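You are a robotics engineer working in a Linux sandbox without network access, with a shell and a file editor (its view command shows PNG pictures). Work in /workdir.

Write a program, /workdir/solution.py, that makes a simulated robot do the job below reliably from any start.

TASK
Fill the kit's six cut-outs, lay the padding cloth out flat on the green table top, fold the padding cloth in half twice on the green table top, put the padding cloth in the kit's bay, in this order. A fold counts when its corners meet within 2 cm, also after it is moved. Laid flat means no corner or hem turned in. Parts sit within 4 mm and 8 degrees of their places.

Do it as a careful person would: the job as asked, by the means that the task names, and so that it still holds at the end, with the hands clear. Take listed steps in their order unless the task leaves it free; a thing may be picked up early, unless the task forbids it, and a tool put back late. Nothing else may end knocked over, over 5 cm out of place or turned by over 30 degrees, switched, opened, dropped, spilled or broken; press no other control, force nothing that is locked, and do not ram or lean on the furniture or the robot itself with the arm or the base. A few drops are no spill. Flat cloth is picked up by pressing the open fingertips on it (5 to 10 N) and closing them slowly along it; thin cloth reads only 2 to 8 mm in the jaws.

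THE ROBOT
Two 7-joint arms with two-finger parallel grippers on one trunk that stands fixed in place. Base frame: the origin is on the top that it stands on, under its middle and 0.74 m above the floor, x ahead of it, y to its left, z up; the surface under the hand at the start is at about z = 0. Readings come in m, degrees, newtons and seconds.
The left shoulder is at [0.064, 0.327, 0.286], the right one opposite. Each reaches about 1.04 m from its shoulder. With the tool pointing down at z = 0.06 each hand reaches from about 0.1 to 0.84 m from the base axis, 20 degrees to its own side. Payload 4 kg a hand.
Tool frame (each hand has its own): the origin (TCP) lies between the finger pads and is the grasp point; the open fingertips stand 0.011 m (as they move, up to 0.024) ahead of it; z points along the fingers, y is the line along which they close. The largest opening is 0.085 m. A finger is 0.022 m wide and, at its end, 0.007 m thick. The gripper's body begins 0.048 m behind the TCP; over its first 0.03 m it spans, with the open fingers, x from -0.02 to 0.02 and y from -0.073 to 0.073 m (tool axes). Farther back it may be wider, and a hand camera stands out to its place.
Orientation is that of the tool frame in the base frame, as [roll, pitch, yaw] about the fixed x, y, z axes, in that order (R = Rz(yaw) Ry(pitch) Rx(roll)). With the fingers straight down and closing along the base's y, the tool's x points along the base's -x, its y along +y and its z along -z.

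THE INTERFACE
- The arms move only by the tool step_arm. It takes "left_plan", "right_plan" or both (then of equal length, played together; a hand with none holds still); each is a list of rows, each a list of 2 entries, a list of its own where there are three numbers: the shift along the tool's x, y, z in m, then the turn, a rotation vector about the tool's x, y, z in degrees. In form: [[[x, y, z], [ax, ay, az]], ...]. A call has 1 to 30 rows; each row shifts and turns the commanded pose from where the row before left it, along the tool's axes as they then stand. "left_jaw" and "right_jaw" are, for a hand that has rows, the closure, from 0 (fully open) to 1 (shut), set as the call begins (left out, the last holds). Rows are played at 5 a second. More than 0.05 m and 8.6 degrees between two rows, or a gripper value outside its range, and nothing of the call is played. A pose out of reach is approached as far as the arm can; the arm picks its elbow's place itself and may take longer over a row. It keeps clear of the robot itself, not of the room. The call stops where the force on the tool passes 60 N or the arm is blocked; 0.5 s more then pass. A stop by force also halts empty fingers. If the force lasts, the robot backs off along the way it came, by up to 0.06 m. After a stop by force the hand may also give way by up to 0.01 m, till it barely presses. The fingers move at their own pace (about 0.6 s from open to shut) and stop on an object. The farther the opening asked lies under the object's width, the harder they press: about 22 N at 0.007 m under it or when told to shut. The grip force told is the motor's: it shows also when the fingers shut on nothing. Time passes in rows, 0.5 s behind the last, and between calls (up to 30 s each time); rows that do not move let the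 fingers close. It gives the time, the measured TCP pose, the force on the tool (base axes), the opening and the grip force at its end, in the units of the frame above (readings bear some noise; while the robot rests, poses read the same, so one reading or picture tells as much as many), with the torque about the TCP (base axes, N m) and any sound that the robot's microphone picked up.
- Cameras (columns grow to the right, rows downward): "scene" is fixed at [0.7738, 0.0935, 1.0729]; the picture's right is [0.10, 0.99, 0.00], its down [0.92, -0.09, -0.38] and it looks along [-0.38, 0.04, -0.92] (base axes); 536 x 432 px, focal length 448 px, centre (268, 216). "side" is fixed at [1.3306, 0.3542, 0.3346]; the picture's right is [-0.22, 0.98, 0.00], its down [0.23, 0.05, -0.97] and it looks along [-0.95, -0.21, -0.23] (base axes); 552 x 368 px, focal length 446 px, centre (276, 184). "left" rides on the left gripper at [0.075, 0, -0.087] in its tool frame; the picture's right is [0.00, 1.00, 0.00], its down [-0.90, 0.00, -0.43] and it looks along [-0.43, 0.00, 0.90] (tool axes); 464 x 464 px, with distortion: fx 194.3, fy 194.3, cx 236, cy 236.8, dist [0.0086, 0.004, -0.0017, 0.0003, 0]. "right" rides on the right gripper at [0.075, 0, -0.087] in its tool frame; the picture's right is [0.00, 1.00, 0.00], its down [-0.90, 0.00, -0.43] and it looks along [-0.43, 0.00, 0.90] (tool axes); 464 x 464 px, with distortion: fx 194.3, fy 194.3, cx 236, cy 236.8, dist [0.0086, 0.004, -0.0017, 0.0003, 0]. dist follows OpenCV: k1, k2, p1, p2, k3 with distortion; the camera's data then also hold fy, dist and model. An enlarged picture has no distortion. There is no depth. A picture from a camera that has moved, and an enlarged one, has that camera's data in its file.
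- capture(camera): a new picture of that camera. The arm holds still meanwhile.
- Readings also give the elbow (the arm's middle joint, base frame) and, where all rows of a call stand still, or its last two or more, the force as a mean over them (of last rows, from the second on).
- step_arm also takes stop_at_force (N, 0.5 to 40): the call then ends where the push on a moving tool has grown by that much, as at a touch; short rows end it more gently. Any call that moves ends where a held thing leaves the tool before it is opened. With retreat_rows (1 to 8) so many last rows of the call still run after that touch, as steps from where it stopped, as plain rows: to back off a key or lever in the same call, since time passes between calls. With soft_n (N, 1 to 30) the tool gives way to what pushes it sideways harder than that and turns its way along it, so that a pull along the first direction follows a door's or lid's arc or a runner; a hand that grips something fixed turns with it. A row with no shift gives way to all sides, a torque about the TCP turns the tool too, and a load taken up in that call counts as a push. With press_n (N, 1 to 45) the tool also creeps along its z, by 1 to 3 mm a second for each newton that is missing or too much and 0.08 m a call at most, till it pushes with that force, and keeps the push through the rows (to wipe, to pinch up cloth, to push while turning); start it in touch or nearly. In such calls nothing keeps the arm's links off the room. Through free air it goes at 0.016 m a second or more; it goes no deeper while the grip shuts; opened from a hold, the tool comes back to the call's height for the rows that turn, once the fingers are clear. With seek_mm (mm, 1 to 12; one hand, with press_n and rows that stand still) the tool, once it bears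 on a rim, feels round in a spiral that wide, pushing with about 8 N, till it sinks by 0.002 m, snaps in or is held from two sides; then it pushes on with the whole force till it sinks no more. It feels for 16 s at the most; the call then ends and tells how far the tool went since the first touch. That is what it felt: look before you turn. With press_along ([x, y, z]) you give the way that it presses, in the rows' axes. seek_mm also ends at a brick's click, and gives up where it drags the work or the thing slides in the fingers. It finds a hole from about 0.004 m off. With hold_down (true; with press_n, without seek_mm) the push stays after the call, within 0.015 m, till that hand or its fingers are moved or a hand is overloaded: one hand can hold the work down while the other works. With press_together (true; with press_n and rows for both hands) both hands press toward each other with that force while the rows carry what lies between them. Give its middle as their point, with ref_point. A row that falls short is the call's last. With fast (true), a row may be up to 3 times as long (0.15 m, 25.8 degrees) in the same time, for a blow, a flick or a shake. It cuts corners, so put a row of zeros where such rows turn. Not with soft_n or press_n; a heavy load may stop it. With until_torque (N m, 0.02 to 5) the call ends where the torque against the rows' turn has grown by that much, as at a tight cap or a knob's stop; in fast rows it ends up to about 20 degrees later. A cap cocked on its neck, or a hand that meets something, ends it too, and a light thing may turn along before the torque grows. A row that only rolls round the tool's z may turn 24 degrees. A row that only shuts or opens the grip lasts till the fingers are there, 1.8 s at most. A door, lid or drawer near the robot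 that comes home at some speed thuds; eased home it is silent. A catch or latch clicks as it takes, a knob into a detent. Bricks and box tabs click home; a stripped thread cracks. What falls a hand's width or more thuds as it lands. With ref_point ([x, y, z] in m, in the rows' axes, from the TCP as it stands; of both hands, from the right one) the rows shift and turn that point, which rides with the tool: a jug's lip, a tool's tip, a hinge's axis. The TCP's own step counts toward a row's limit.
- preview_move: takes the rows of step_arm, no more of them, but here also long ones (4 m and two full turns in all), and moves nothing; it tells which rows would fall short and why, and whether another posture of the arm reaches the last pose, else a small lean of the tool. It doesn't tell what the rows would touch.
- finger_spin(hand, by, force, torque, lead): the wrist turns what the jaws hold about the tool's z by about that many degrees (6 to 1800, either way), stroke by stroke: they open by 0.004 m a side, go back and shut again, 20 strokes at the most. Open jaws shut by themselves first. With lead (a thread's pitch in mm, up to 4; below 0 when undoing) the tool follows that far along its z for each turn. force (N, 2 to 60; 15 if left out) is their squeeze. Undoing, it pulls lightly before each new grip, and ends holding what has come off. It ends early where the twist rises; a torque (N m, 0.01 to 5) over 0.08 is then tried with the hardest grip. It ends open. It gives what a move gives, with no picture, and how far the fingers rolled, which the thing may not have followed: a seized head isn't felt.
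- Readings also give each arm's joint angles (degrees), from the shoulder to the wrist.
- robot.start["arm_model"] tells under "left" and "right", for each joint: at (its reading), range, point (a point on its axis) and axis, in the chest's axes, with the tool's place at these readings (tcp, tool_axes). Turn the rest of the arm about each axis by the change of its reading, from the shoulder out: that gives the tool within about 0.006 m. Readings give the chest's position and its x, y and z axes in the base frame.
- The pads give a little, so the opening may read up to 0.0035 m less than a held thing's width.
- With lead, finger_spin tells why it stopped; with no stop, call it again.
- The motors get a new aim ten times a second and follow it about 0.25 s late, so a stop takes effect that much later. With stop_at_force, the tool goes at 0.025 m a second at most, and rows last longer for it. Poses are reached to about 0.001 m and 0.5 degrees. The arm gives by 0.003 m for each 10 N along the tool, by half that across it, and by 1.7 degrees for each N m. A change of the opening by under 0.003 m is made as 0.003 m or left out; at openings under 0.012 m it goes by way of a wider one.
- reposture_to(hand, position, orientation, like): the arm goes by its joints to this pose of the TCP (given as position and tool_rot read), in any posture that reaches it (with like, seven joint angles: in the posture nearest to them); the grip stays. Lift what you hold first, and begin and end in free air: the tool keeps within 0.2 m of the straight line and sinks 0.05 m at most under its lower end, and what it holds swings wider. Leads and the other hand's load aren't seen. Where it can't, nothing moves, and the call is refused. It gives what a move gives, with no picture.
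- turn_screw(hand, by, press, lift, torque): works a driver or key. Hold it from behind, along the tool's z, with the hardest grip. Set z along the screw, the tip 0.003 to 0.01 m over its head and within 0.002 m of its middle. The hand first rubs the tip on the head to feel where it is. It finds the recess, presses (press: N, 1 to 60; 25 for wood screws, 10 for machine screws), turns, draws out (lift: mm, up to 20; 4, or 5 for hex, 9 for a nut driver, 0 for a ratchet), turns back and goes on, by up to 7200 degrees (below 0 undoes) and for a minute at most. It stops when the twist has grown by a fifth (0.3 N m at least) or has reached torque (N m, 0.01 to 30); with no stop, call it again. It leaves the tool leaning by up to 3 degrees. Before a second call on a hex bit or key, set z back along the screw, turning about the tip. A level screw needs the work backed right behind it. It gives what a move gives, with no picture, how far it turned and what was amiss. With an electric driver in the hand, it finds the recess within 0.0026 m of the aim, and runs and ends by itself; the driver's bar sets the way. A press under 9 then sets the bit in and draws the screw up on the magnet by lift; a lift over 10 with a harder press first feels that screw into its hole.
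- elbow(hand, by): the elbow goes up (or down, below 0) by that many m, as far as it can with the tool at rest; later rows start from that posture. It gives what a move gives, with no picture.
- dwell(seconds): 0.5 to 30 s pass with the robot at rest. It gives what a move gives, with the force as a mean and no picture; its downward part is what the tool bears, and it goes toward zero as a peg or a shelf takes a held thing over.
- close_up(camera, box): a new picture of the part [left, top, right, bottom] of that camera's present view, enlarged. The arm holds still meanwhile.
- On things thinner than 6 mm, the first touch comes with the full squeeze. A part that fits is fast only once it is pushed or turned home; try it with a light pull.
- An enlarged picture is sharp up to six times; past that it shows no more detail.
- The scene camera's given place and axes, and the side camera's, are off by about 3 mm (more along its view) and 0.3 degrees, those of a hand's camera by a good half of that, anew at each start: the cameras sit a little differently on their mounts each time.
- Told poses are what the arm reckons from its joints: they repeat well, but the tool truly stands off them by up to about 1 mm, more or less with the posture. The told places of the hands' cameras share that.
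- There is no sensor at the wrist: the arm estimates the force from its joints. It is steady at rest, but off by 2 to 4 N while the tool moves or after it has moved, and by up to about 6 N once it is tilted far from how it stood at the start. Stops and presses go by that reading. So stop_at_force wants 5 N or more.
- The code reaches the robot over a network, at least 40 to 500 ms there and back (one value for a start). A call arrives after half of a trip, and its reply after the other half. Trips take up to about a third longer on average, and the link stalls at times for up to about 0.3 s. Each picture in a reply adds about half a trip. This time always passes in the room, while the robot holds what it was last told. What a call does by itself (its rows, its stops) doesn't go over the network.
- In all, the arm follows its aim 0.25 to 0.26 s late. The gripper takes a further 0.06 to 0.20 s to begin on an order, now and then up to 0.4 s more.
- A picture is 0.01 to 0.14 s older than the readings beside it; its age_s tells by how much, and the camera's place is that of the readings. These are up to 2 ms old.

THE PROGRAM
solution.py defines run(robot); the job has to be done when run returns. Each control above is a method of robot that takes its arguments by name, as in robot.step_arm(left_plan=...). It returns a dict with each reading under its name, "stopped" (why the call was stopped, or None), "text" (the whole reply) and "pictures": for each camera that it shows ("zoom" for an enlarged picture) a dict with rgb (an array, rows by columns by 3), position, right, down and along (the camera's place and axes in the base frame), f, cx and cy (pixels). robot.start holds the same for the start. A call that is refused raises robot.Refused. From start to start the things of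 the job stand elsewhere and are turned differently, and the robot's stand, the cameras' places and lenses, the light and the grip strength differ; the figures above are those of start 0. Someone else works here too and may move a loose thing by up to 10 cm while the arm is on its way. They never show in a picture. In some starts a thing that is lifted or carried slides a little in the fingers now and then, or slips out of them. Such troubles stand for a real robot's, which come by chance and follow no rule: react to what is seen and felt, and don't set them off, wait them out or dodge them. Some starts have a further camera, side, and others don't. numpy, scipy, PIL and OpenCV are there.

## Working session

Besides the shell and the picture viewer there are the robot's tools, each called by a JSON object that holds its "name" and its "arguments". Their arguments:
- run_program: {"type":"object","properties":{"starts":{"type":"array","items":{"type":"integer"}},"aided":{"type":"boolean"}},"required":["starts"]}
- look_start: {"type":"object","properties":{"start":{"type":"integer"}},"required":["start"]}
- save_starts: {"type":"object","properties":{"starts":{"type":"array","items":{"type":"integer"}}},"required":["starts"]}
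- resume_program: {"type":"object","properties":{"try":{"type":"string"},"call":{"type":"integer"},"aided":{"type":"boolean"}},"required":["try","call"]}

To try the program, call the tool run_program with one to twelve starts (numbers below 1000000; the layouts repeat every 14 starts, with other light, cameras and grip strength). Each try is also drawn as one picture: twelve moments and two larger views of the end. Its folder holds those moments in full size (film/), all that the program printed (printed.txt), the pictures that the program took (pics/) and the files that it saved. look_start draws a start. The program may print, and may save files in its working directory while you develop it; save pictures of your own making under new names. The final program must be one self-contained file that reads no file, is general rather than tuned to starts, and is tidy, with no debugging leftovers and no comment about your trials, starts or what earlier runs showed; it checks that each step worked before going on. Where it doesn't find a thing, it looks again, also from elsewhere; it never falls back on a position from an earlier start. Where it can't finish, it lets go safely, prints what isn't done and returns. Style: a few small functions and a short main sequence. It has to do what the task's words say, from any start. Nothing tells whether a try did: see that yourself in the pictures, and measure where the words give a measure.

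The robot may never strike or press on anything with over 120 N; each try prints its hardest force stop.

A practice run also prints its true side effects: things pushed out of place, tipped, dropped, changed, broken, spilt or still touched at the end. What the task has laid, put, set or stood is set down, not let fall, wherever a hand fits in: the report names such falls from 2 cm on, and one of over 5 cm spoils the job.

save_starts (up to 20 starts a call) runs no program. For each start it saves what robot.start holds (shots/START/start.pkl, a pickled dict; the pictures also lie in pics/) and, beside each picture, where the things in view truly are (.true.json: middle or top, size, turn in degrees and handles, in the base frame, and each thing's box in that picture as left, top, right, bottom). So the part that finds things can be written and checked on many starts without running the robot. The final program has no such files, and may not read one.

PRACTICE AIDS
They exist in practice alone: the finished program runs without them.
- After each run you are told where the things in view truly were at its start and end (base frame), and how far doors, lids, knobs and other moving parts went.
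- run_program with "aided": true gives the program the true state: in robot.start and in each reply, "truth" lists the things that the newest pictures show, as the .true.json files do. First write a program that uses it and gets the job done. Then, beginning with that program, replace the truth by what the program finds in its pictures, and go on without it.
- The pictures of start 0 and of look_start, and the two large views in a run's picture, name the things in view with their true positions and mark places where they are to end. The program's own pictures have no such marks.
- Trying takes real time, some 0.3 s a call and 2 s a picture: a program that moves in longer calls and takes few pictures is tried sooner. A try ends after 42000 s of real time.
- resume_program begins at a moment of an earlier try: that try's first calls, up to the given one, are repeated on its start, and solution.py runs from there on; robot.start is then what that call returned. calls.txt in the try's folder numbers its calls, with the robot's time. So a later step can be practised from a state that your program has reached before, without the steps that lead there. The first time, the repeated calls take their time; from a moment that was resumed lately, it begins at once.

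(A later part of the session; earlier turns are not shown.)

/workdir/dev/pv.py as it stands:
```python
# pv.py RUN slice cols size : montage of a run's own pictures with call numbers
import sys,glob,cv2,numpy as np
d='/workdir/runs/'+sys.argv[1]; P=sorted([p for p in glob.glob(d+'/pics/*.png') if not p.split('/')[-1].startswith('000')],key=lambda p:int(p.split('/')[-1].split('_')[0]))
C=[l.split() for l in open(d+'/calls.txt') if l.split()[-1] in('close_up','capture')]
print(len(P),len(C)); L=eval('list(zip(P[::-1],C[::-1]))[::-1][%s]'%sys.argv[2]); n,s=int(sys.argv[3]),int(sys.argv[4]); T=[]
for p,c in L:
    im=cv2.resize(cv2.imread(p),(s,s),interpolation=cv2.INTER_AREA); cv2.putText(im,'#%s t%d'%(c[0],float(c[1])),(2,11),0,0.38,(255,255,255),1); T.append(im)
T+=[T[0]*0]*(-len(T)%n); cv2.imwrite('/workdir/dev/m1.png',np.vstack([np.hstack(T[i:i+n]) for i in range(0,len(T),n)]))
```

View /workdir/dev/m2.png

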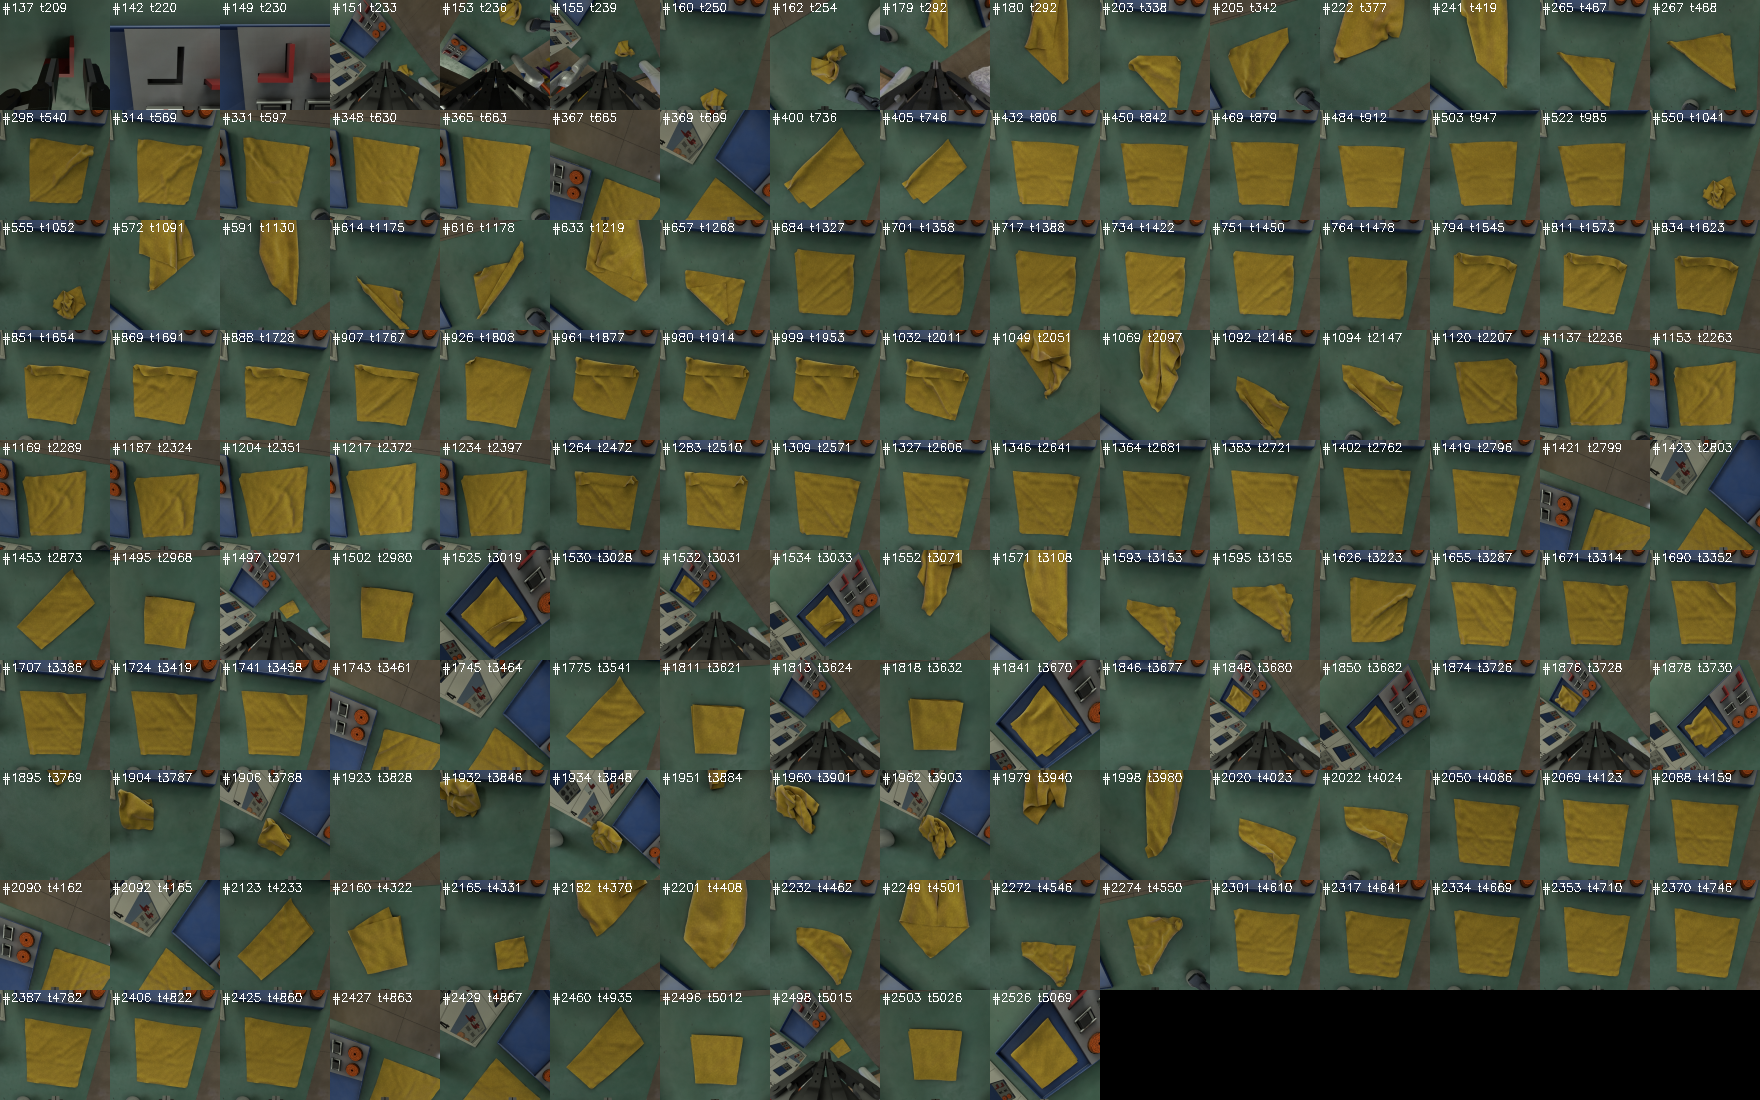

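View /workdir/dev/m1.png

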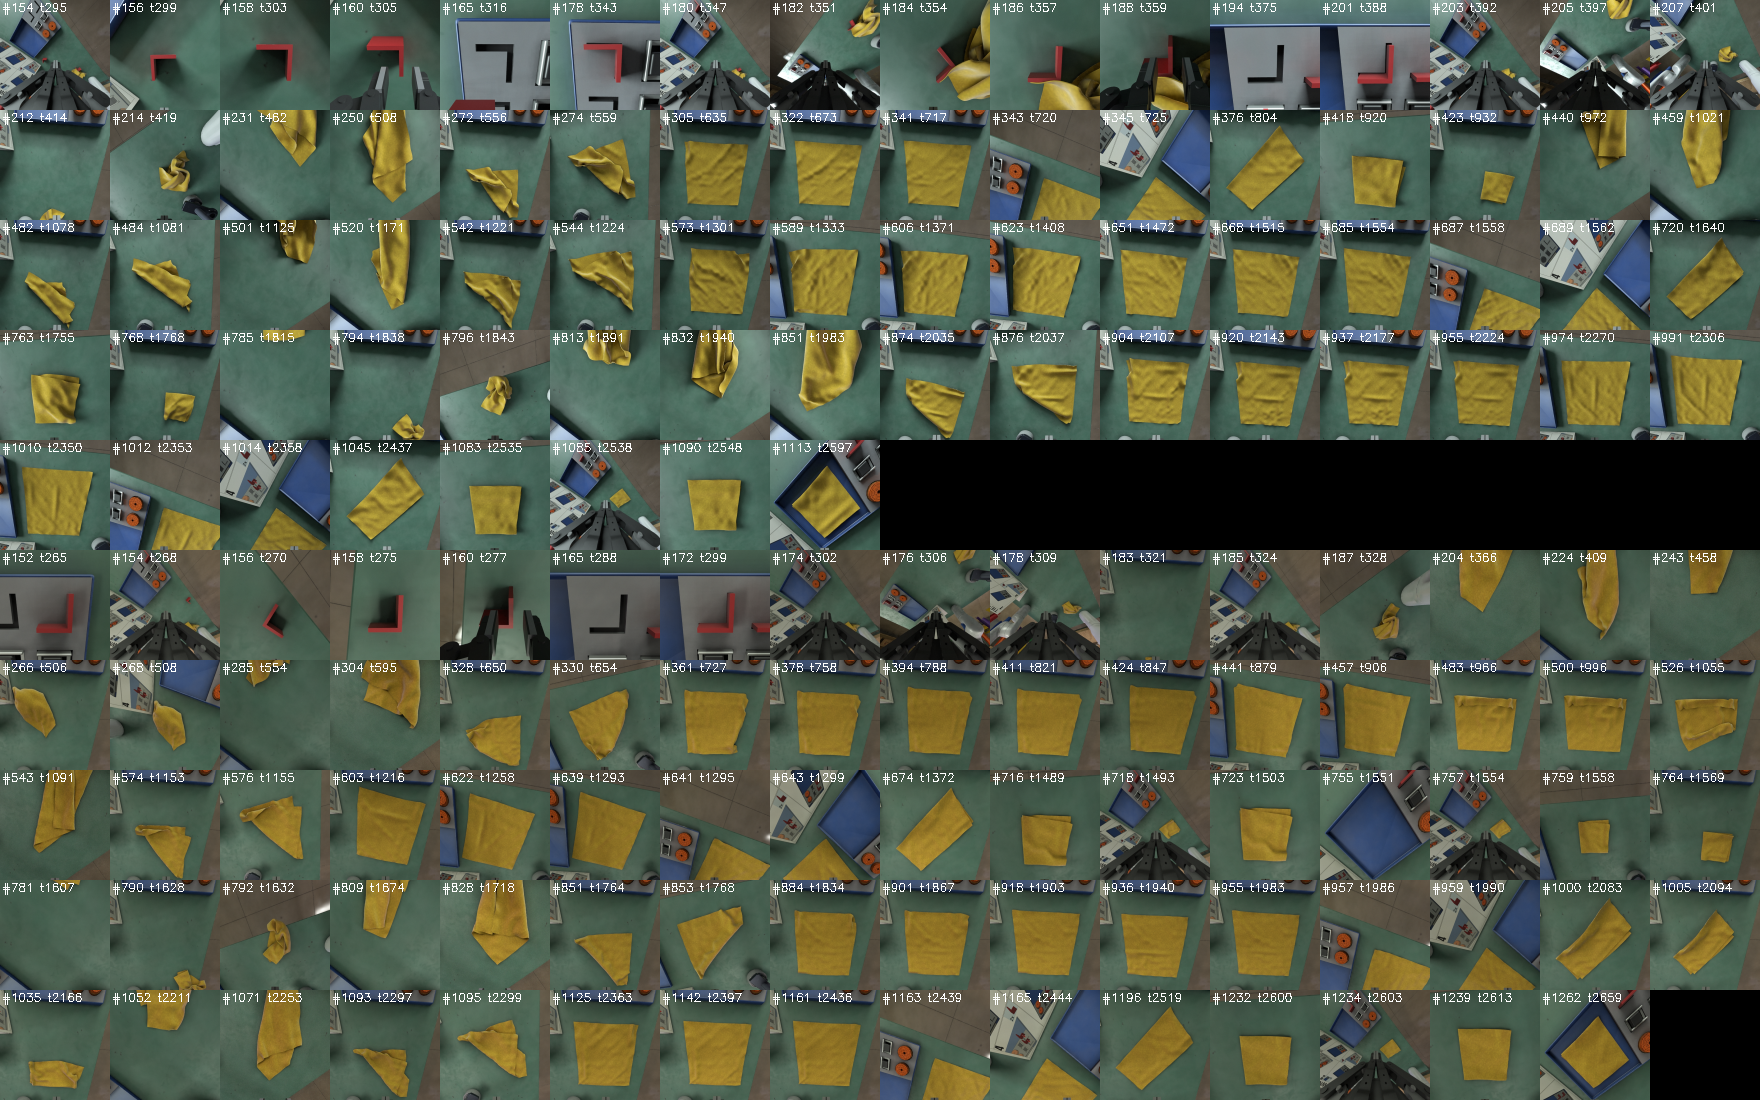

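```bash
cd /workdir && python3 - <<'E'
import glob,re
n=0;runs=0;slips=0
for d in sorted(glob.glob('runs/*/log.txt')):
    L=open(d).read().split('\n')
    if not any('FILL guard 1' in l for l in L): continue
    runs+=1; on=False; o=[]
    for l in L:
        if 'FILL guard' in l: on=True
        if 'CLOTH calls' in l: on=False
        if on and ('left the tool' in l or 'tipped' in l): o.append(l[:6].strip()+(' SLIP' if 'left the' in l else l[6:70]))
    if o: print(d[5:-8],' | '.join(o))
print(runs)
E
python3 dev/pv.py 122_start75 30:78 12 140
```

```text
086_start13 339 SLIP
093_start13 328 SLIP | 361  tipped [[0.55 0.093 0.02] -118 90] | 416  tipped [[0.441 0.187 0.018] -112 180]
093_start5 252 SLIP
093_start6 388 SLIP | 417  tipped [[0.431 0.088 0.018] -123 180]
095_start28 184 SLIP
095_start31 412 SLIP | 460  tipped [[0.456 -0.122 0.018] -140 0]
095_start35 195 SLIP | 271  tipped [[0.402 0.071 0.018] -130 0]
107_start46 243 SLIP | 278  tipped [[0.475 0.037 0.02] -127 90] | 331  tipped [[0.371 0.135 0.018] -124 180] | 348 SLIP
107_start48 355 SLIP | 389  tipped [[0.448 0.105 0.02] 57 90] | 424 SLIP | 477  tipped [[0.399 0.222 0.021] -121 168] | 582  tipped [[0.405 0.244 0.018] 166 0]
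107_start52 233 SLIP | 266  tipped [[0.386 0.017 0.02] -137 90] | 305  tipped None
120_start57 215 SLIP | 246 SLIP | 283  tipped [[0.476 0.137 0.018] -26 180] | 384  tipped [[0.437 0.151 0.018] -117 180]
120_start61 210 SLIP | 235 SLIP
55
93 93
```

View /workdir/dev/m1.png

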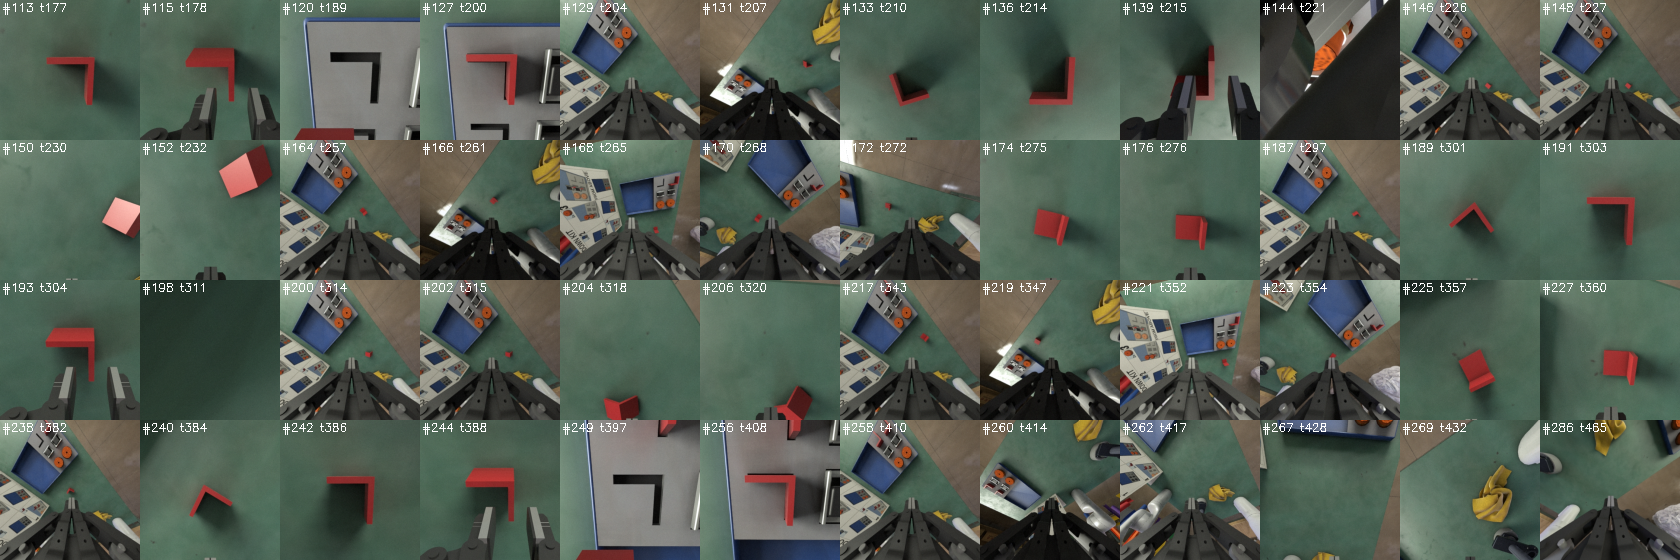

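```bash
cd /workdir && ls && wc -l src/* && cat src/a_core.py src/f_hands.py
```

```text
__pycache__
dev
pics
runs
shots
solution.py
src
start0
  220 src/a_core.py
  167 src/b_eyes.py
  189 src/c_kit.py
  210 src/d_fill.py
  150 src/e_shape.py
  136 src/f_hands.py
  249 src/g_spread.py
  156 src/h_fold.py
   52 src/i_main.py
 1529 total
"""Fill the kit's cut-outs, spread the padding cloth, fold it twice and put it in the bay."""
import contextlib
import itertools
from collections import namedtuple

import cv2
import numpy as np
from scipy.optimize import least_squares
from scipy.spatial.transform import Rotation

SIDE = {"left": 1, "right": -1}
FULL_GAP = 0.085
OTHER = {"left": "right", "right": "left"}
STILL = [[0, 0, 0], [0, 0, 0]]

# A hand's pose: TCP place, yaw (the camera is on the side yaw + 180, the jaws close along
# yaw + 90) and tilt (the way the wrist leans, in degrees; None leans only as reach needs).
Pose = namedtuple("Pose", "xy z yaw tilt", defaults=(None, None))


class Failed(Exception):
    """A step of the job could not be done."""


# ---------------------------------------------------------------- geometry

def unit(degrees):
    return np.array([np.cos(np.radians(degrees)), np.sin(np.radians(degrees))])


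def heading(vector):
    return np.degrees(np.arctan2(vector[1], vector[0]))


def length(vectors):
    return np.linalg.norm(vectors, axis=-1)


def cross(a, b):
    return a[..., 0] * b[..., 1] - a[..., 1] * b[..., 0]


def wrap(angle, centre=0, period=360):
    return (angle - centre + period / 2) % period - period / 2 + centre


def turned(points, degrees):
    return np.asarray(points, float) @ np.array([unit(degrees), unit(degrees + 90)])


def raised(points, z):
    points = np.asarray(points, float)
    return np.concatenate([points, np.full(points.shape[:-1] + (1,), z)], -1)


def tool_rotation(yaw, tilt=(0, 0)):
    upright = Rotation.from_euler("xyz", [180, 0, 180 + yaw], degrees=True)
    return Rotation.from_rotvec([-tilt[1], tilt[0], 0], degrees=True) * upright


def shoulder(hand):
    return np.array([0.064, 0.327 * SIDE[hand]])


def reach(hand, xy):
    return length(xy - shoulder(hand))


def easy_yaw(hand, xy):
    """The yaw at which the wrist joint is in the middle of its range."""
    return heading(xy - shoulder(hand)) + 180


def fitting_yaw(hand, xy, yaw, period=360):
    return wrap(yaw, easy_yaw(hand, xy), period)


def strain(hand, xy, yaw):
    """A cost that grows as a yaw nears the end of the wrist's range."""
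    turn = abs(yaw - easy_yaw(hand, xy))
    return turn / 100 + max(turn - 125, 0) / 5 + max(turn - 155, 0) * 3


def needed_tilt(hand, xy, z, way=None):
    """The smallest lean of the tool, along a way or else to the shoulder, that lets the arm get there."""
    upper, fore, tool = 0.421, 0.315, 0.31
    way = unit(easy_yaw(hand, xy) if way is None else way)
    for lean in sorted(range(-50, 51), key=abs):
        wrist = xy + tool * np.sin(np.radians(lean)) * way
        out, up = reach(hand, wrist), z + tool * np.cos(np.radians(lean)) - 0.286
        span = np.hypot(out, up)
        if 0.262 < span < 0.715:
            opening = np.arccos((upper ** 2 + span ** 2 - fore ** 2) / (2 * upper * span))
            lift = np.degrees(np.arctan2(out, up) - opening)
            bend = np.degrees(np.arccos((span ** 2 - upper ** 2 - fore ** 2) / (2 * upper * fore)))
            if lift > 8 and 180 - lift - bend - lean * way @ unit(easy_yaw(hand, wrist)) < 110:
                return lean * way
    return np.zeros(2)


def leans(hands, poses):
    """The tilts for hands that move together: as reach needs, and away from each other when they are close."""
    apart = np.subtract(poses[0].xy, poses[-1].xy)
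    way = heading(apart) + 90 if 0 < length(apart) < 0.3 else None
    splay = unit(heading(apart)) * (0 < length(apart) < 0.16)
    return [needed_tilt(hand, pose.xy, pose.z, way) + side * splay * {"left": 11, "right": 5}[hand]
            for hand, pose, side in zip(hands, poses, (1, -1))]


# ---------------------------------------------------------------- arms

class Arms:
    """Moves the hands through poses; keeps the latest readings, and which hands have shut on cloth."""

    def __init__(self, robot):
        self.robot = robot
        self.reading = robot.start
        self.laden = set()

    def call(self, control, **arguments):
        reply = getattr(self.robot, control)(**arguments)
        if "left_position" in reply:
            self.reading = reply
        self.laden = {hand for hand in self.laden if arguments.get(hand + "_jaw", 1) == 1}
        dev.called(self, control, reply)  #dev
        return reply

    def gap(self, hand):
        return self.reading[hand + "_finger_gap"]

    def force(self, hand):
        return np.array(self.reading[hand + "_wrist_force"])

    def pose(self, hand):
        """The measured pose, its yaw counted as the wrist joint is wound."""
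        x, y, z = self.reading[hand + "_position"]
        rotation = Rotation.from_euler("xyz", self.reading[hand + "_tool_rot"], degrees=True)
        spin = (rotation * tool_rotation(0).inv()).as_quat()
        wound = easy_yaw(hand, (x, y)) - SIDE[hand] * self.reading[hand + "_joint angles"][6]
        yaw = wrap(np.degrees(2 * np.arctan2(spin[2], spin[3])), wound)
        lean = (rotation * tool_rotation(yaw).inv()).as_rotvec(degrees=True)
        return Pose(np.array([x, y]), z, yaw, np.array([lean[1], -lean[0]]))

    def rows(self, paths, step, turn):
        """Rows that take the hands through their lists of poses together."""
        now = {hand: np.hstack(self.pose(hand)) for hand in paths}
        plans = {hand + "_plan": [] for hand in paths}
        for poses in zip(*paths.values()):
            goals = {hand: np.hstack([xy, z, now[hand][3] if yaw is None else yaw, lean if tilt is None else tilt])
                     for hand, (xy, z, yaw, tilt), lean in zip(paths, poses, leans(paths, poses))}
            changes = np.array([goals[hand] - now[hand] for hand in paths])
            count = 1 + int(max(length(changes[:, :3]).max() / step, length(changes[:, 3:]).max() / turn))
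            for hand, change in zip(paths, changes):
                rotations = [tool_rotation(state[3], state[4:])
                             for state in np.linspace(now[hand], goals[hand], count + 1)]
                plans[hand + "_plan"] += [[a.inv().apply(change[:3] / count).tolist(),
                                           (a.inv() * b).as_rotvec(degrees=True).tolist()]
                                          for a, b in zip(rotations, rotations[1:])]
            now = goals
        return plans

    def move(self, paths, step=0.045, turn=8, settle=0, gap=None, **options):
        """Takes each hand through its list of poses; tells whether all arrived."""
        plans = {name: plan + [STILL] * settle for name, plan in self.rows(paths, step, turn).items()}
        if gap is not None:
            options.update({hand + "_jaw": 1 - gap / FULL_GAP for hand in paths})
        for first in range(0, max(map(len, plans.values())), 30):
            part = {name: plan[first:first + 30] for name, plan in plans.items()}
            if self.call("step_arm", **part, **options)["stopped"]:
                return False
        dev.short(self, paths)  #dev
        return all(length(np.hstack(self.pose(hand))[:3] - np.hstack(path[-1][:2])) < 0.014
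                   for hand, path in paths.items())

    def go(self, hand, *path, **options):
        return self.move({hand: path}, **options)

    def can(self, paths):
        """Whether the hands would get through their poses."""
        reply = self.call("preview_move", **self.rows(paths, 0.3, 60))
        dev.log("preview", reply["text"][:150])  #dev
        return not any("fall short" in key for key in reply)

    def grip(self, hands, gap, rows=3, **options):
        """Sets the jaws while the hands stand still."""
        for hand in hands:
            options.update({hand + "_plan": [STILL] * rows, hand + "_jaw": 1 - gap / FULL_GAP})
        return self.call("step_arm", **options)

    def rise(self, hands, z, **options):
        poses = {hand: self.pose(hand) for hand in hands}
        return self.move({hand: [Pose(pose.xy, max(pose.z, z))] for hand, pose in poses.items()}, **options)

    def travel(self, hand, goal, *rest, **options):
        """Goes to a pose on an arc round the shoulder, which a straight line may pass too near."""
        here = self.pose(hand)
        ends = [(easy_yaw(hand, xy), reach(hand, xy), z, here.yaw if yaw is None else yaw)
                for xy, z, yaw, _ in (here, goal)]
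        arc = np.linspace(*ends, 2 + int(abs(ends[1][0] - ends[0][0]) / 25))[1:-1]
        path = [Pose(shoulder(hand) - max(out, 0.29) * unit(angle), z, yaw) for angle, out, z, yaw in arc]
        return self.go(hand, *path, goal, *rest, **options)

    def park(self, hand, swing=20):
        """Takes a hand up and aside, and unwinds its arm if that is in an awkward posture."""
        spot, pose = shoulder(hand) + 0.52 * unit(SIDE[hand] * swing), self.pose(hand)
        outside = shoulder(hand) - max(reach(hand, pose.xy), 0.34) * unit(easy_yaw(hand, pose.xy))
        if length(pose.xy - spot) > 0.01:
            self.go(hand, Pose(pose.xy, max(pose.z, 0.13)), Pose(outside, max(pose.z, 0.3)))
            self.travel(hand, Pose(spot, 0.36, 180))
        joints = self.reading[hand + "_joint angles"]
        if joints[1] < 3 or abs(joints[2]) > 50 or length(self.pose(hand).xy - spot) > 0.02:
            dev.log("reposture", hand, joints)  #dev
            with contextlib.suppress(self.robot.Refused):
                self.call("reposture_to", hand=hand, position=[*spot.tolist(), 0.36],
                          orientation=[180, 0, 0], like=[-swing, 30, 0, 90, 0, 70, swing])

    def park_both(self):
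        """Parks the farther hand first, since it stands in the other's way."""
        for hand in sorted(SIDE, key=lambda each: -self.pose(each).xy[0]):
            self.park(hand)


# ---------------------------------------------------------------- handling the cloth

PINCH, TOUCH_Z, LAID_Z, HOVER_Z, PRESS_GAP = 0.044, 0.027, 0.032, 0.11, 0.014

# Hanging cloth meets the table while the hands glide from the height top to the height bottom,
# on a run so long that its lower edge trails out and is not tucked under.
Glide = namedtuple("Glide", "top bottom run")


def stance(rig, grips, turn=0, goal=None):
    """Poses for some (place, closing direction) pairs, easy on the wrists there and after a turn."""
    options = []
    for flips in itertools.product((90, -90), repeat=len(grips)):
        poses = {hand: Pose(xy, TOUCH_Z, fitting_yaw(hand, xy, closing + flip))
                 for (hand, (xy, closing)), flip in zip(grips.items(), flips)}
        cost = sum(strain(hand, xy, yaw) + strain(hand, xy if goal is None else goal, yaw + turn)
                   for hand, (xy, _, yaw, _) in poses.items())
        if len(poses) == 2:
            cameras = [xy - CAMERA[0] * unit(yaw) for xy, _, yaw, _ in poses.values()]
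            cost += np.interp(length(cameras[0] - cameras[1]), (0.08, 0.11, 0.25), (500, 2, 0))
        options.append((cost, poses))
    return min(options, key=lambda option: option[0])[1]


def share_out(*grips):
    """Gives two (place, closing direction) pairs to the hands that are nearest to them."""
    return min(({"left": left, "right": right} for left, right in (grips, grips[::-1])),
               key=lambda option: sum(reach(hand, grip[0]) ** 2 for hand, grip in option.items()))


def come_down(rig, poses, gap):
    """Brings the fingertips just over the table, the nearer hand first; tells whether all hands got there."""
    centre = np.mean([pose.xy for pose in poses.values()], 0)
    order = sorted(poses, key=lambda hand: poses[hand].xy[0])
    for hand in order[1:]:
        rig.park(hand)
    for hand, pose in zip(order, map(poses.get, order)):
        aside = (len(poses) - 1) * max(0.11 - length(pose.xy - centre), 0) * unit(heading(pose.xy - centre))
        rig.rise([hand], HOVER_Z)
        rig.travel(hand, Pose(pose.xy + aside, (rig.pose(hand).z + HOVER_Z) / 2, pose.yaw), gap=gap)
    return (rig.move({hand: [pose._replace(z=HOVER_Z), pose._replace(z=pose.z + 0.035)] for hand, pose in poses.items()})
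            and rig.move({hand: [pose] for hand, pose in poses.items()}, step=0.015))


def holding(rig, hands):
    return all(0.0004 < rig.gap(hand) < 0.016 for hand in hands)


def gather(rig, hands, width, steps, force, pinned=0):
    """Presses the open fingertips on the cloth and closes them slowly along it; the one that lies the way pinned stays put."""
    rig.grip(hands, width, rows=5, press_n=force)
    dev.log("  pressed", [(h, rig.pose(h).z, rig.force(h)[2], rig.pose(h).tilt) for h in hands])  #dev
    starts = {hand: rig.pose(hand).xy for hand in hands}
    for gap in np.linspace(width, 0.005, steps + 1)[1:]:
        rig.move({hand: [rig.pose(hand)._replace(xy=xy + (width - gap) / 2 * pinned)] for hand, xy in starts.items()},
                 settle=1, gap=gap, press_n=force)
    rig.move({hand: [rig.pose(hand)._replace(z=rig.pose(hand).z + 0.0022)] for hand in hands})
    rig.grip(hands, 0, rows=2)
    rig.laden.update(hands)
    dev.log("  pinched", [(h, rig.gap(h), rig.reading[h + "_grasp_force"], rig.pose(h).z, rig.pose(h).xy, rig.pose(h).yaw) for h in hands])  #dev


def pinch(rig, poses, width=PINCH, steps=3, pinned=0):
    """Takes hold of lying cloth, trying again with a hand that gets none; tells whether all hands have it."""
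    if not come_down(rig, poses, width):
        return False
    empty = list(poses)
    for force in (8, 10):
        gather(rig, empty, width, steps, force, pinned)
        empty = [hand for hand in poses if not holding(rig, [hand])]
        if not empty:
            dev.cl("pinched")  #dev
            return True
        rig.rise(empty, TOUCH_Z + 0.012)
        rig.move({hand: [poses[hand]] for hand in empty}, step=0.003, gap=width)
    return False


def apart(rig, span, z):
    """The moves that bring the two hands to a span and a height."""
    line, centre = (rig.pose("left").xy + sign * rig.pose("right").xy for sign in (-1, 1))
    return {hand: [Pose((centre + side * span * unit(heading(line))) / 2, z)] for hand, side in SIDE.items()}


def hand_span(rig):
    return length(rig.pose("left").xy - rig.pose("right").xy)


def let_go(rig, work):
    """Lowers whatever cloth the hands hold to the table, opens them and takes them clear of it and each other."""
    hands = sorted(rig.laden)
    height = max((rig.pose(hand).z for hand in hands), default=0)
    if height > 0.07:
        dev.log("LOWERING", hands, height)  #dev
        if len(hands) == 1:
            rig.park(OTHER[hands[0]], 40)
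        for z in min(height, 0.33), 0.05:
            carry(rig, hands, [(work.xy, z, 0)], step=0.02)
    if hands:
        rig.grip(hands, 0.03)
    rig.rise(SIDE, HOVER_Z, step=0.02)
    if hand_span(rig) < 0.22:
        rig.move(apart(rig, 0.24, HOVER_Z + 0.02))


def carry(rig, hands, stops, **options):
    """Moves hands as one through some (place, height, turn) stops; tells whether they got there with the cloth."""
    held = {hand: rig.pose(hand) for hand in hands}
    centre = np.mean([pose.xy for pose in held.values()], 0)
    paths = {hand: [Pose(xy + turned(pose.xy - centre, turn), z, pose.yaw + turn) for xy, z, turn in stops]
             for hand, pose in held.items()}
    rig.move(paths, **options)
    return holding(rig, hands) and all(length(rig.pose(hand).xy - paths[hand][-1].xy) < 0.04 for hand in hands)


def hang(rig, goal, high, turn):
    """Lifts the cloth with both hands till it hangs, and turns it on its way to a place."""
    centre, z = (rig.pose("left").xy + rig.pose("right").xy) / 2, rig.pose("left").z
    early = min(0.3, 0.25 * high / length(goal - centre))
    stops = [(centre + (goal - centre) * early * share, max(high * share, z), 0) for share in (0.5, 1)]
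    stops += [(centre + (goal - centre) * (early + (1 - early) * share), high, turn * share) for share in (0.25, 0.5, 0.75, 1)]
    done = carry(rig, SIDE, stops, step=0.01 + high / 18, settle=4)
    dev.log("  gaps", [rig.gap(h) for h in SIDE]); dev.cl("hang"); dev.peek(rig, "side", high)  #dev
    return done


def lay(rig, turn, end, glide):
    """Hangs the held cloth, turns it, and draws it down flat up to a place."""
    way = unit(end.yaw)
    low = end.xy - 0.95 * (glide.bottom - LAID_Z) * way
    draw = [(low - glide.run * way, glide.top, 0), (low, glide.bottom, 0), (end.xy - 0.01 * way, LAID_Z + 0.012, 0), (end.xy, LAID_Z, 0)]
    done = hang(rig, draw[0][0], glide.top + 0.02, turn) and carry(rig, SIDE, draw, step=0.03, settle=1)
    dev.cl("laid")  #dev
    return done
```

```bash
cd /workdir && cat src/h_fold.py src/i_main.py
```

```text
# ---------------------------------------------------------------- folding and packing

FOLD_PINCH, LEAD, OVERHANG = 0.048, CLOTH / 4 - 0.006, 0.075


def pinch_doubled(rig, poses):
    """Lifts doubled cloth by its fold, so that a ridge of both layers rises into the other hand's jaws."""
    crease, hems = poses["left"], poses["right"]._replace(z=TOUCH_Z + 0.001)
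    if not come_down(rig, {"left": crease, "right": hems}, FOLD_PINCH):
        return False
    gather(rig, ["left"], FOLD_PINCH, 5, 8)
    if not holding(rig, ["left"]):
        return False
    for lift in 0.064, 0.076:
        rig.grip(["right"], FOLD_PINCH)
        rig.go("left", Pose(crease.xy + 0.004 * unit(heading(hems.xy - crease.xy)), TOUCH_Z + lift), step=0.012, settle=2)
        for gap, rows in (0.034, 3), (0.019, 3), (0.008, 3), (0, 6):
            rig.grip(["right"], gap, rows=rows)
        dev.log("  ridge", lift, rig.gap("right"))  #dev
        if 0.0028 < rig.gap("right") < 0.008:
            break
    rig.laden.add("right")
    rig.move(apart(rig, np.hypot(hand_span(rig), lift), 0.07), step=0.012)
    dev.log("  doubled gaps", [rig.gap(h) for h in SIDE], "span", hand_span(rig), rig.force("left"), rig.force("right"))  #dev
    dev.cl("pinched")  #dev
    return holding(rig, SIDE)


def slip_off(rig, hands, way):
    """Lets a laid fold out of the jaws without pushing its top layer back."""
    poses = {hand: rig.pose(hand) for hand in hands}
    rig.move({hand: [Pose(pose.xy + 0.006 * unit(way), pose.z)] for hand, pose in poses.items()}, gap=0.018, settle=3)
    rig.move({hand: [Pose(pose.xy + 0.016 * unit(way), pose.z + 0.04)] for hand, pose in poses.items()}, step=0.01, gap=0.028)
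    dev.cl("released")  #dev


def track(start, end):
    """Where the folded edge goes, and how far it has turned, as the cloth's middle follows a smooth curve."""
    pull, t = length(end.xy - start.xy) / 3, np.linspace(0, 1, 13)[:, None]
    knots = start.xy, start.xy + pull * unit(start.yaw), end.xy - pull * unit(end.yaw), end.xy
    points = sum(ways * t ** i * (1 - t) ** (3 - i) * knot for i, (ways, knot) in enumerate(zip((1, 3, 3, 1), knots)))
    yaws = [*heading(np.gradient(points, axis=0).T)[1:-1], end.yaw]
    return [(xy + LEAD * unit(yaw), wrap(yaw - start.yaw)) for xy, yaw in zip(points[1:], yaws)]


def draw_up(rig, edge, end, doubled):
    """Draws the hanging cloth over the table's edge to a place; tells whether it got there."""
    z = LAID_Z if doubled else 0.05
    if not carry(rig, SIDE, [(edge.xy + inside * unit(edge.yaw), z, 0) for inside in (-OVERHANG, 0.03)], step=0.015):
        return False
    if doubled:  # the weight that still hangs evens the layers out in the eased jaws
        rig.grip(["right"], 0.0145)
    stops = [(xy, z, by) for xy, by in track(edge, end)]
    stops[-1] = stops[-1][0], LAID_Z, stops[-1][2]
    return carry(rig, SIDE, stops, step=0.013, settle=1)


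def fold(rig, work, points, end, doubled):
    """Lifts the cloth by its middle line, so that the halves hang together beside the table, and draws it back on."""
    a, b, c, d = points
    centre, edge, half = points.mean(0), work.edge, length(b + c - a - d) / 4
    line = wrap(heading(b + c - a - d), edge.yaw - 45, 180)
    turn, insets = edge.yaw - 90 - line, (0.008, 0.02) if doubled else (0.021, 0.021)
    grips = {hand: (centre + SIDE[hand] * (half - inset) * unit(line), line + 90) for hand, inset in zip(SIDE, insets)}
    poses = stance(rig, grips, turn, edge.xy)
    dev.log("fold at", centre, line, turn, dev.foldcheck(centre, line), [p.yaw for p in poses.values()], "calls", dev.N[0])  #dev
    held = pinch_doubled(rig, poses) if doubled else pinch(rig, poses, FOLD_PINCH, 6)
    if held and hang(rig, edge.xy - OVERHANG * unit(edge.yaw), 0.2, turn):
        if draw_up(rig, edge, end, doubled):
            dev.cl("laid"); dev.peek(rig, "side", 0.12)  #dev
            slip_off(rig, SIDE, end.yaw)
        else:
            rig.rise(SIDE, 0.2, step=0.02)
    let_go(rig, work)


def stepped(picture, corner, along, across):
    """Whether an upper layer's edge shows well inside the side that runs from one corner along to another."""
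    run, depth = np.mgrid[0.008:0.07:0.001, 0.01:0.06:0.001][..., None]
    grid = corner + run * unit(heading(along - corner)) + depth * unit(heading(across - corner))
    light = cv2.blur(np.nan_to_num(picture.colours(raised(grid, 0.002))[..., :2].mean(2)), (1, 7))
    sharp = cv2.morphologyEx(abs(np.gradient(light, axis=1)), cv2.MORPH_TOPHAT, np.ones((1, 7)))
    dev.log("  step", np.percentile(sharp[:, 7:].max(1), 65))  #dev
    return np.mean(sharp[:, 7:].max(1) > 0.034) > 0.35


def folded(rig, outline, way, width):
    """The corners of cloth that lies neatly folded with a crease of some width facing a way, or None."""
    points = facing_first(frame(outline), way)
    excess = sides(points) - np.tile((width, CLOTH / 2), 2)
    astray = max(abs(cv2.pointPolygonTest(np.float32(points) * 1000, point * 1000, True)) for point in outline) / 1000
    dev.result("fold1" if width == CLOTH else "fold2"); dev.cl("folded"); dev.log("CHECK excess", np.round(excess * 1000), "astray", round(astray * 1000), "missing", [round(1000 * length(outline - q).min()) for q in points], "calls", dev.N[0])  #dev
    fanned = any(stepped(rig.latest, *points[order]) for order in ([2, 3, 1], [2, 1, 3]))
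    return points if -0.016 < excess.min() and excess.max() < 0.0135 and astray < 0.0145 and not fanned else None


def tip_shortfall(rig, tip, centre):
    """How far a corner falls short of its place when seen from right above, as one does that stands up."""
    outline = overhead(rig, tip, 0.22)[1]
    short = np.inf if outline is None else ((tip - outline) @ unit(heading(tip - centre))).min()
    dev.log("  tip", dev.which(tip), short, dev.cloth()[length(dev.cloth()[:, :2] - tip).argmin(), 2])  #dev
    return short


def first_fold(rig, work, points):
    """Folds along the middle line that will leave a flat-lying corner on top of the stack."""
    end, centre = Place(work.xy, (work.edge.yaw + 20) // 90 * 90), points.mean(0)
    points = facing_first(points, work.edge.yaw)
    if tip_shortfall(rig, points[3], centre) > max(tip_shortfall(rig, points[0], centre), 0.002) + 0.002:
        points = np.roll(points, -1, 0)
    fold(rig, work, points, end, doubled=False)
    return folded(rig, survey(rig, end.xy, 0.22), end.yaw, CLOTH)


def second_fold(rig, work, points):
    end = Place(work.edge.xy + 0.15 * unit(work.edge.yaw), work.edge.yaw)
    fold(rig, work, np.roll(points, -1, 0), end, doubled=True)
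    return folded(rig, survey(rig, end.xy, 0.17), end.yaw, CLOTH / 2)


def draw_into_bay(rig, tray, crease, depth):
    """Pins the folded cloth some depth behind its last crease, takes it by that and draws it over the bay's wall."""
    way, wall = unit(tray.yaw), tray.xy + turned((-0.115, BAY.mean(0)[1]), tray.yaw)
    turn, back = wrap(tray.yaw - crease.yaw), -unit(crease.yaw)
    far, width = 0.186 - depth / 3, depth + 0.014
    course = track(Place(crease.xy + (LEAD + depth - 0.022) * back, crease.yaw), Place(wall + 0.03 * way, tray.yaw))
    course.append((wall + far * way, turn))
    heights = (-0.09, -0.025, 0.03, 0.11, far), (0.048, 0.09, 0.09, 0.065, BAY_FLOOR + LAID_Z + 0.003)
    stops = [(place, np.interp((place - wall) @ way, *heights), by) for place, by in course]
    poses = stance(rig, {"left": (crease.xy + (depth - width / 2) * back, crease.yaw)}, turn, wall)
    if pinch(rig, poses, width, 6, pinned=back) and carry(rig, ["left"], stops, step=0.015, settle=1):
        dev.cl("in"); dev.peek(rig, "side", 0.15)  #dev
        slip_off(rig, ["left"], tray.yaw)


def pack(rig, work, points):
    """Puts the folded cloth in the bay, taking it again if it stays behind; gives its corners if it lies there neatly."""
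    tray, centre = find_tray(rig), points.mean(0)
    bay = tray.xy + turned(BAY.mean(0), tray.yaw)
    outline = survey(rig, centre, 0.17)
    for depth in 0.022, 0.027, 0.034, 0.044:
        points = folded(rig, outline, heading(points[1] - points[0]) - 90, CLOTH / 2)
        if points is None or length(middle(outline) - centre) > 0.12:
            break
        crease = outline[length(outline - points[:2].mean(0)).argmin()]
        dev.log("crease bow", length(crease - points.mean(0)) - length(points[:2].mean(0) - points.mean(0)))  #dev
        draw_into_bay(rig, tray, Place(crease, heading(points[1] - points[0]) - 90), depth)
        let_go(rig, work)
        outline = survey(rig, bay, 0.17)
        inside = turned(outline - bay, -tray.yaw)
        dev.log("BAY margins", np.round((inside.min(0) - BAY.min(0) + BAY.mean(0)) * 1000), np.round((BAY.max(0) - BAY.mean(0) - inside.max(0)) * 1000))  #dev
        if (abs(inside) < np.ptp(BAY, axis=0) / 2 + 0.004).all():
            return folded(rig, outline, tray.yaw, CLOTH / 2)
    return None


# ---------------------------------------------------------------- the job

def fill_kit(rig):
    tray = find_tray(rig)
    calibrate(rig, tray)
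    for kind, index in itertools.product(KINDS, range(len(ROWS))):
        dev.log("FILL", kind.name, index)  #dev
        tray = fill(rig, tray, kind, index)


def stow_cloth(rig):
    """Spreads, folds and packs the cloth, starting over where a step does not come out neatly."""
    work = work_place(rig, find_tray(rig))
    dev.YAW[0] = work.yaw; dev.log("CLOTH calls", dev.N[0], work)  #dev
    for _ in range(8):
        points = spread(rig, work)
        for step in first_fold, second_fold, pack:
            points = step(rig, work, points)
            if points is None:
                break
        else:
            return
    raise Failed("the cloth did not end up neatly folded in the bay")


def withdraw(rig):
    """Sets down whatever a hand still holds, and takes both hands clear."""
    for hand in SIDE:
        if rig.gap(hand) > 0.001 and rig.reading[hand + "_grasp_force"] > 10:
            rig.go(hand, Pose(rig.pose(hand).xy, TOUCH_Z), step=0.005, stop_at_force=6)
            rig.grip([hand], min(rig.gap(hand) + 0.02, FULL_GAP))
    rig.park_both()


def run(robot):
    rig = Rig(robot)
    dev.RESUMED[0] = robot.start["time"] > 1  #dev
    steps = [(fill_kit, "filling the cut-outs"), (stow_cloth, "spreading, folding and packing the cloth")]
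    steps = steps[dev.RESUMED[0]:]  #dev
    try:
        withdraw(rig)
        while steps:
            steps[0][0](rig)
            steps.pop(0)
    except (Failed, robot.Refused) as error:
        dev.log("FAILED", error)  #dev
        print(f"Stopped because {error}. Not done: {'; '.join(name for _, name in steps)}.")
    with contextlib.suppress(robot.Refused):
        withdraw(rig)
    dev.log("END real", dev.time.time() - dev.T0)  #dev
```

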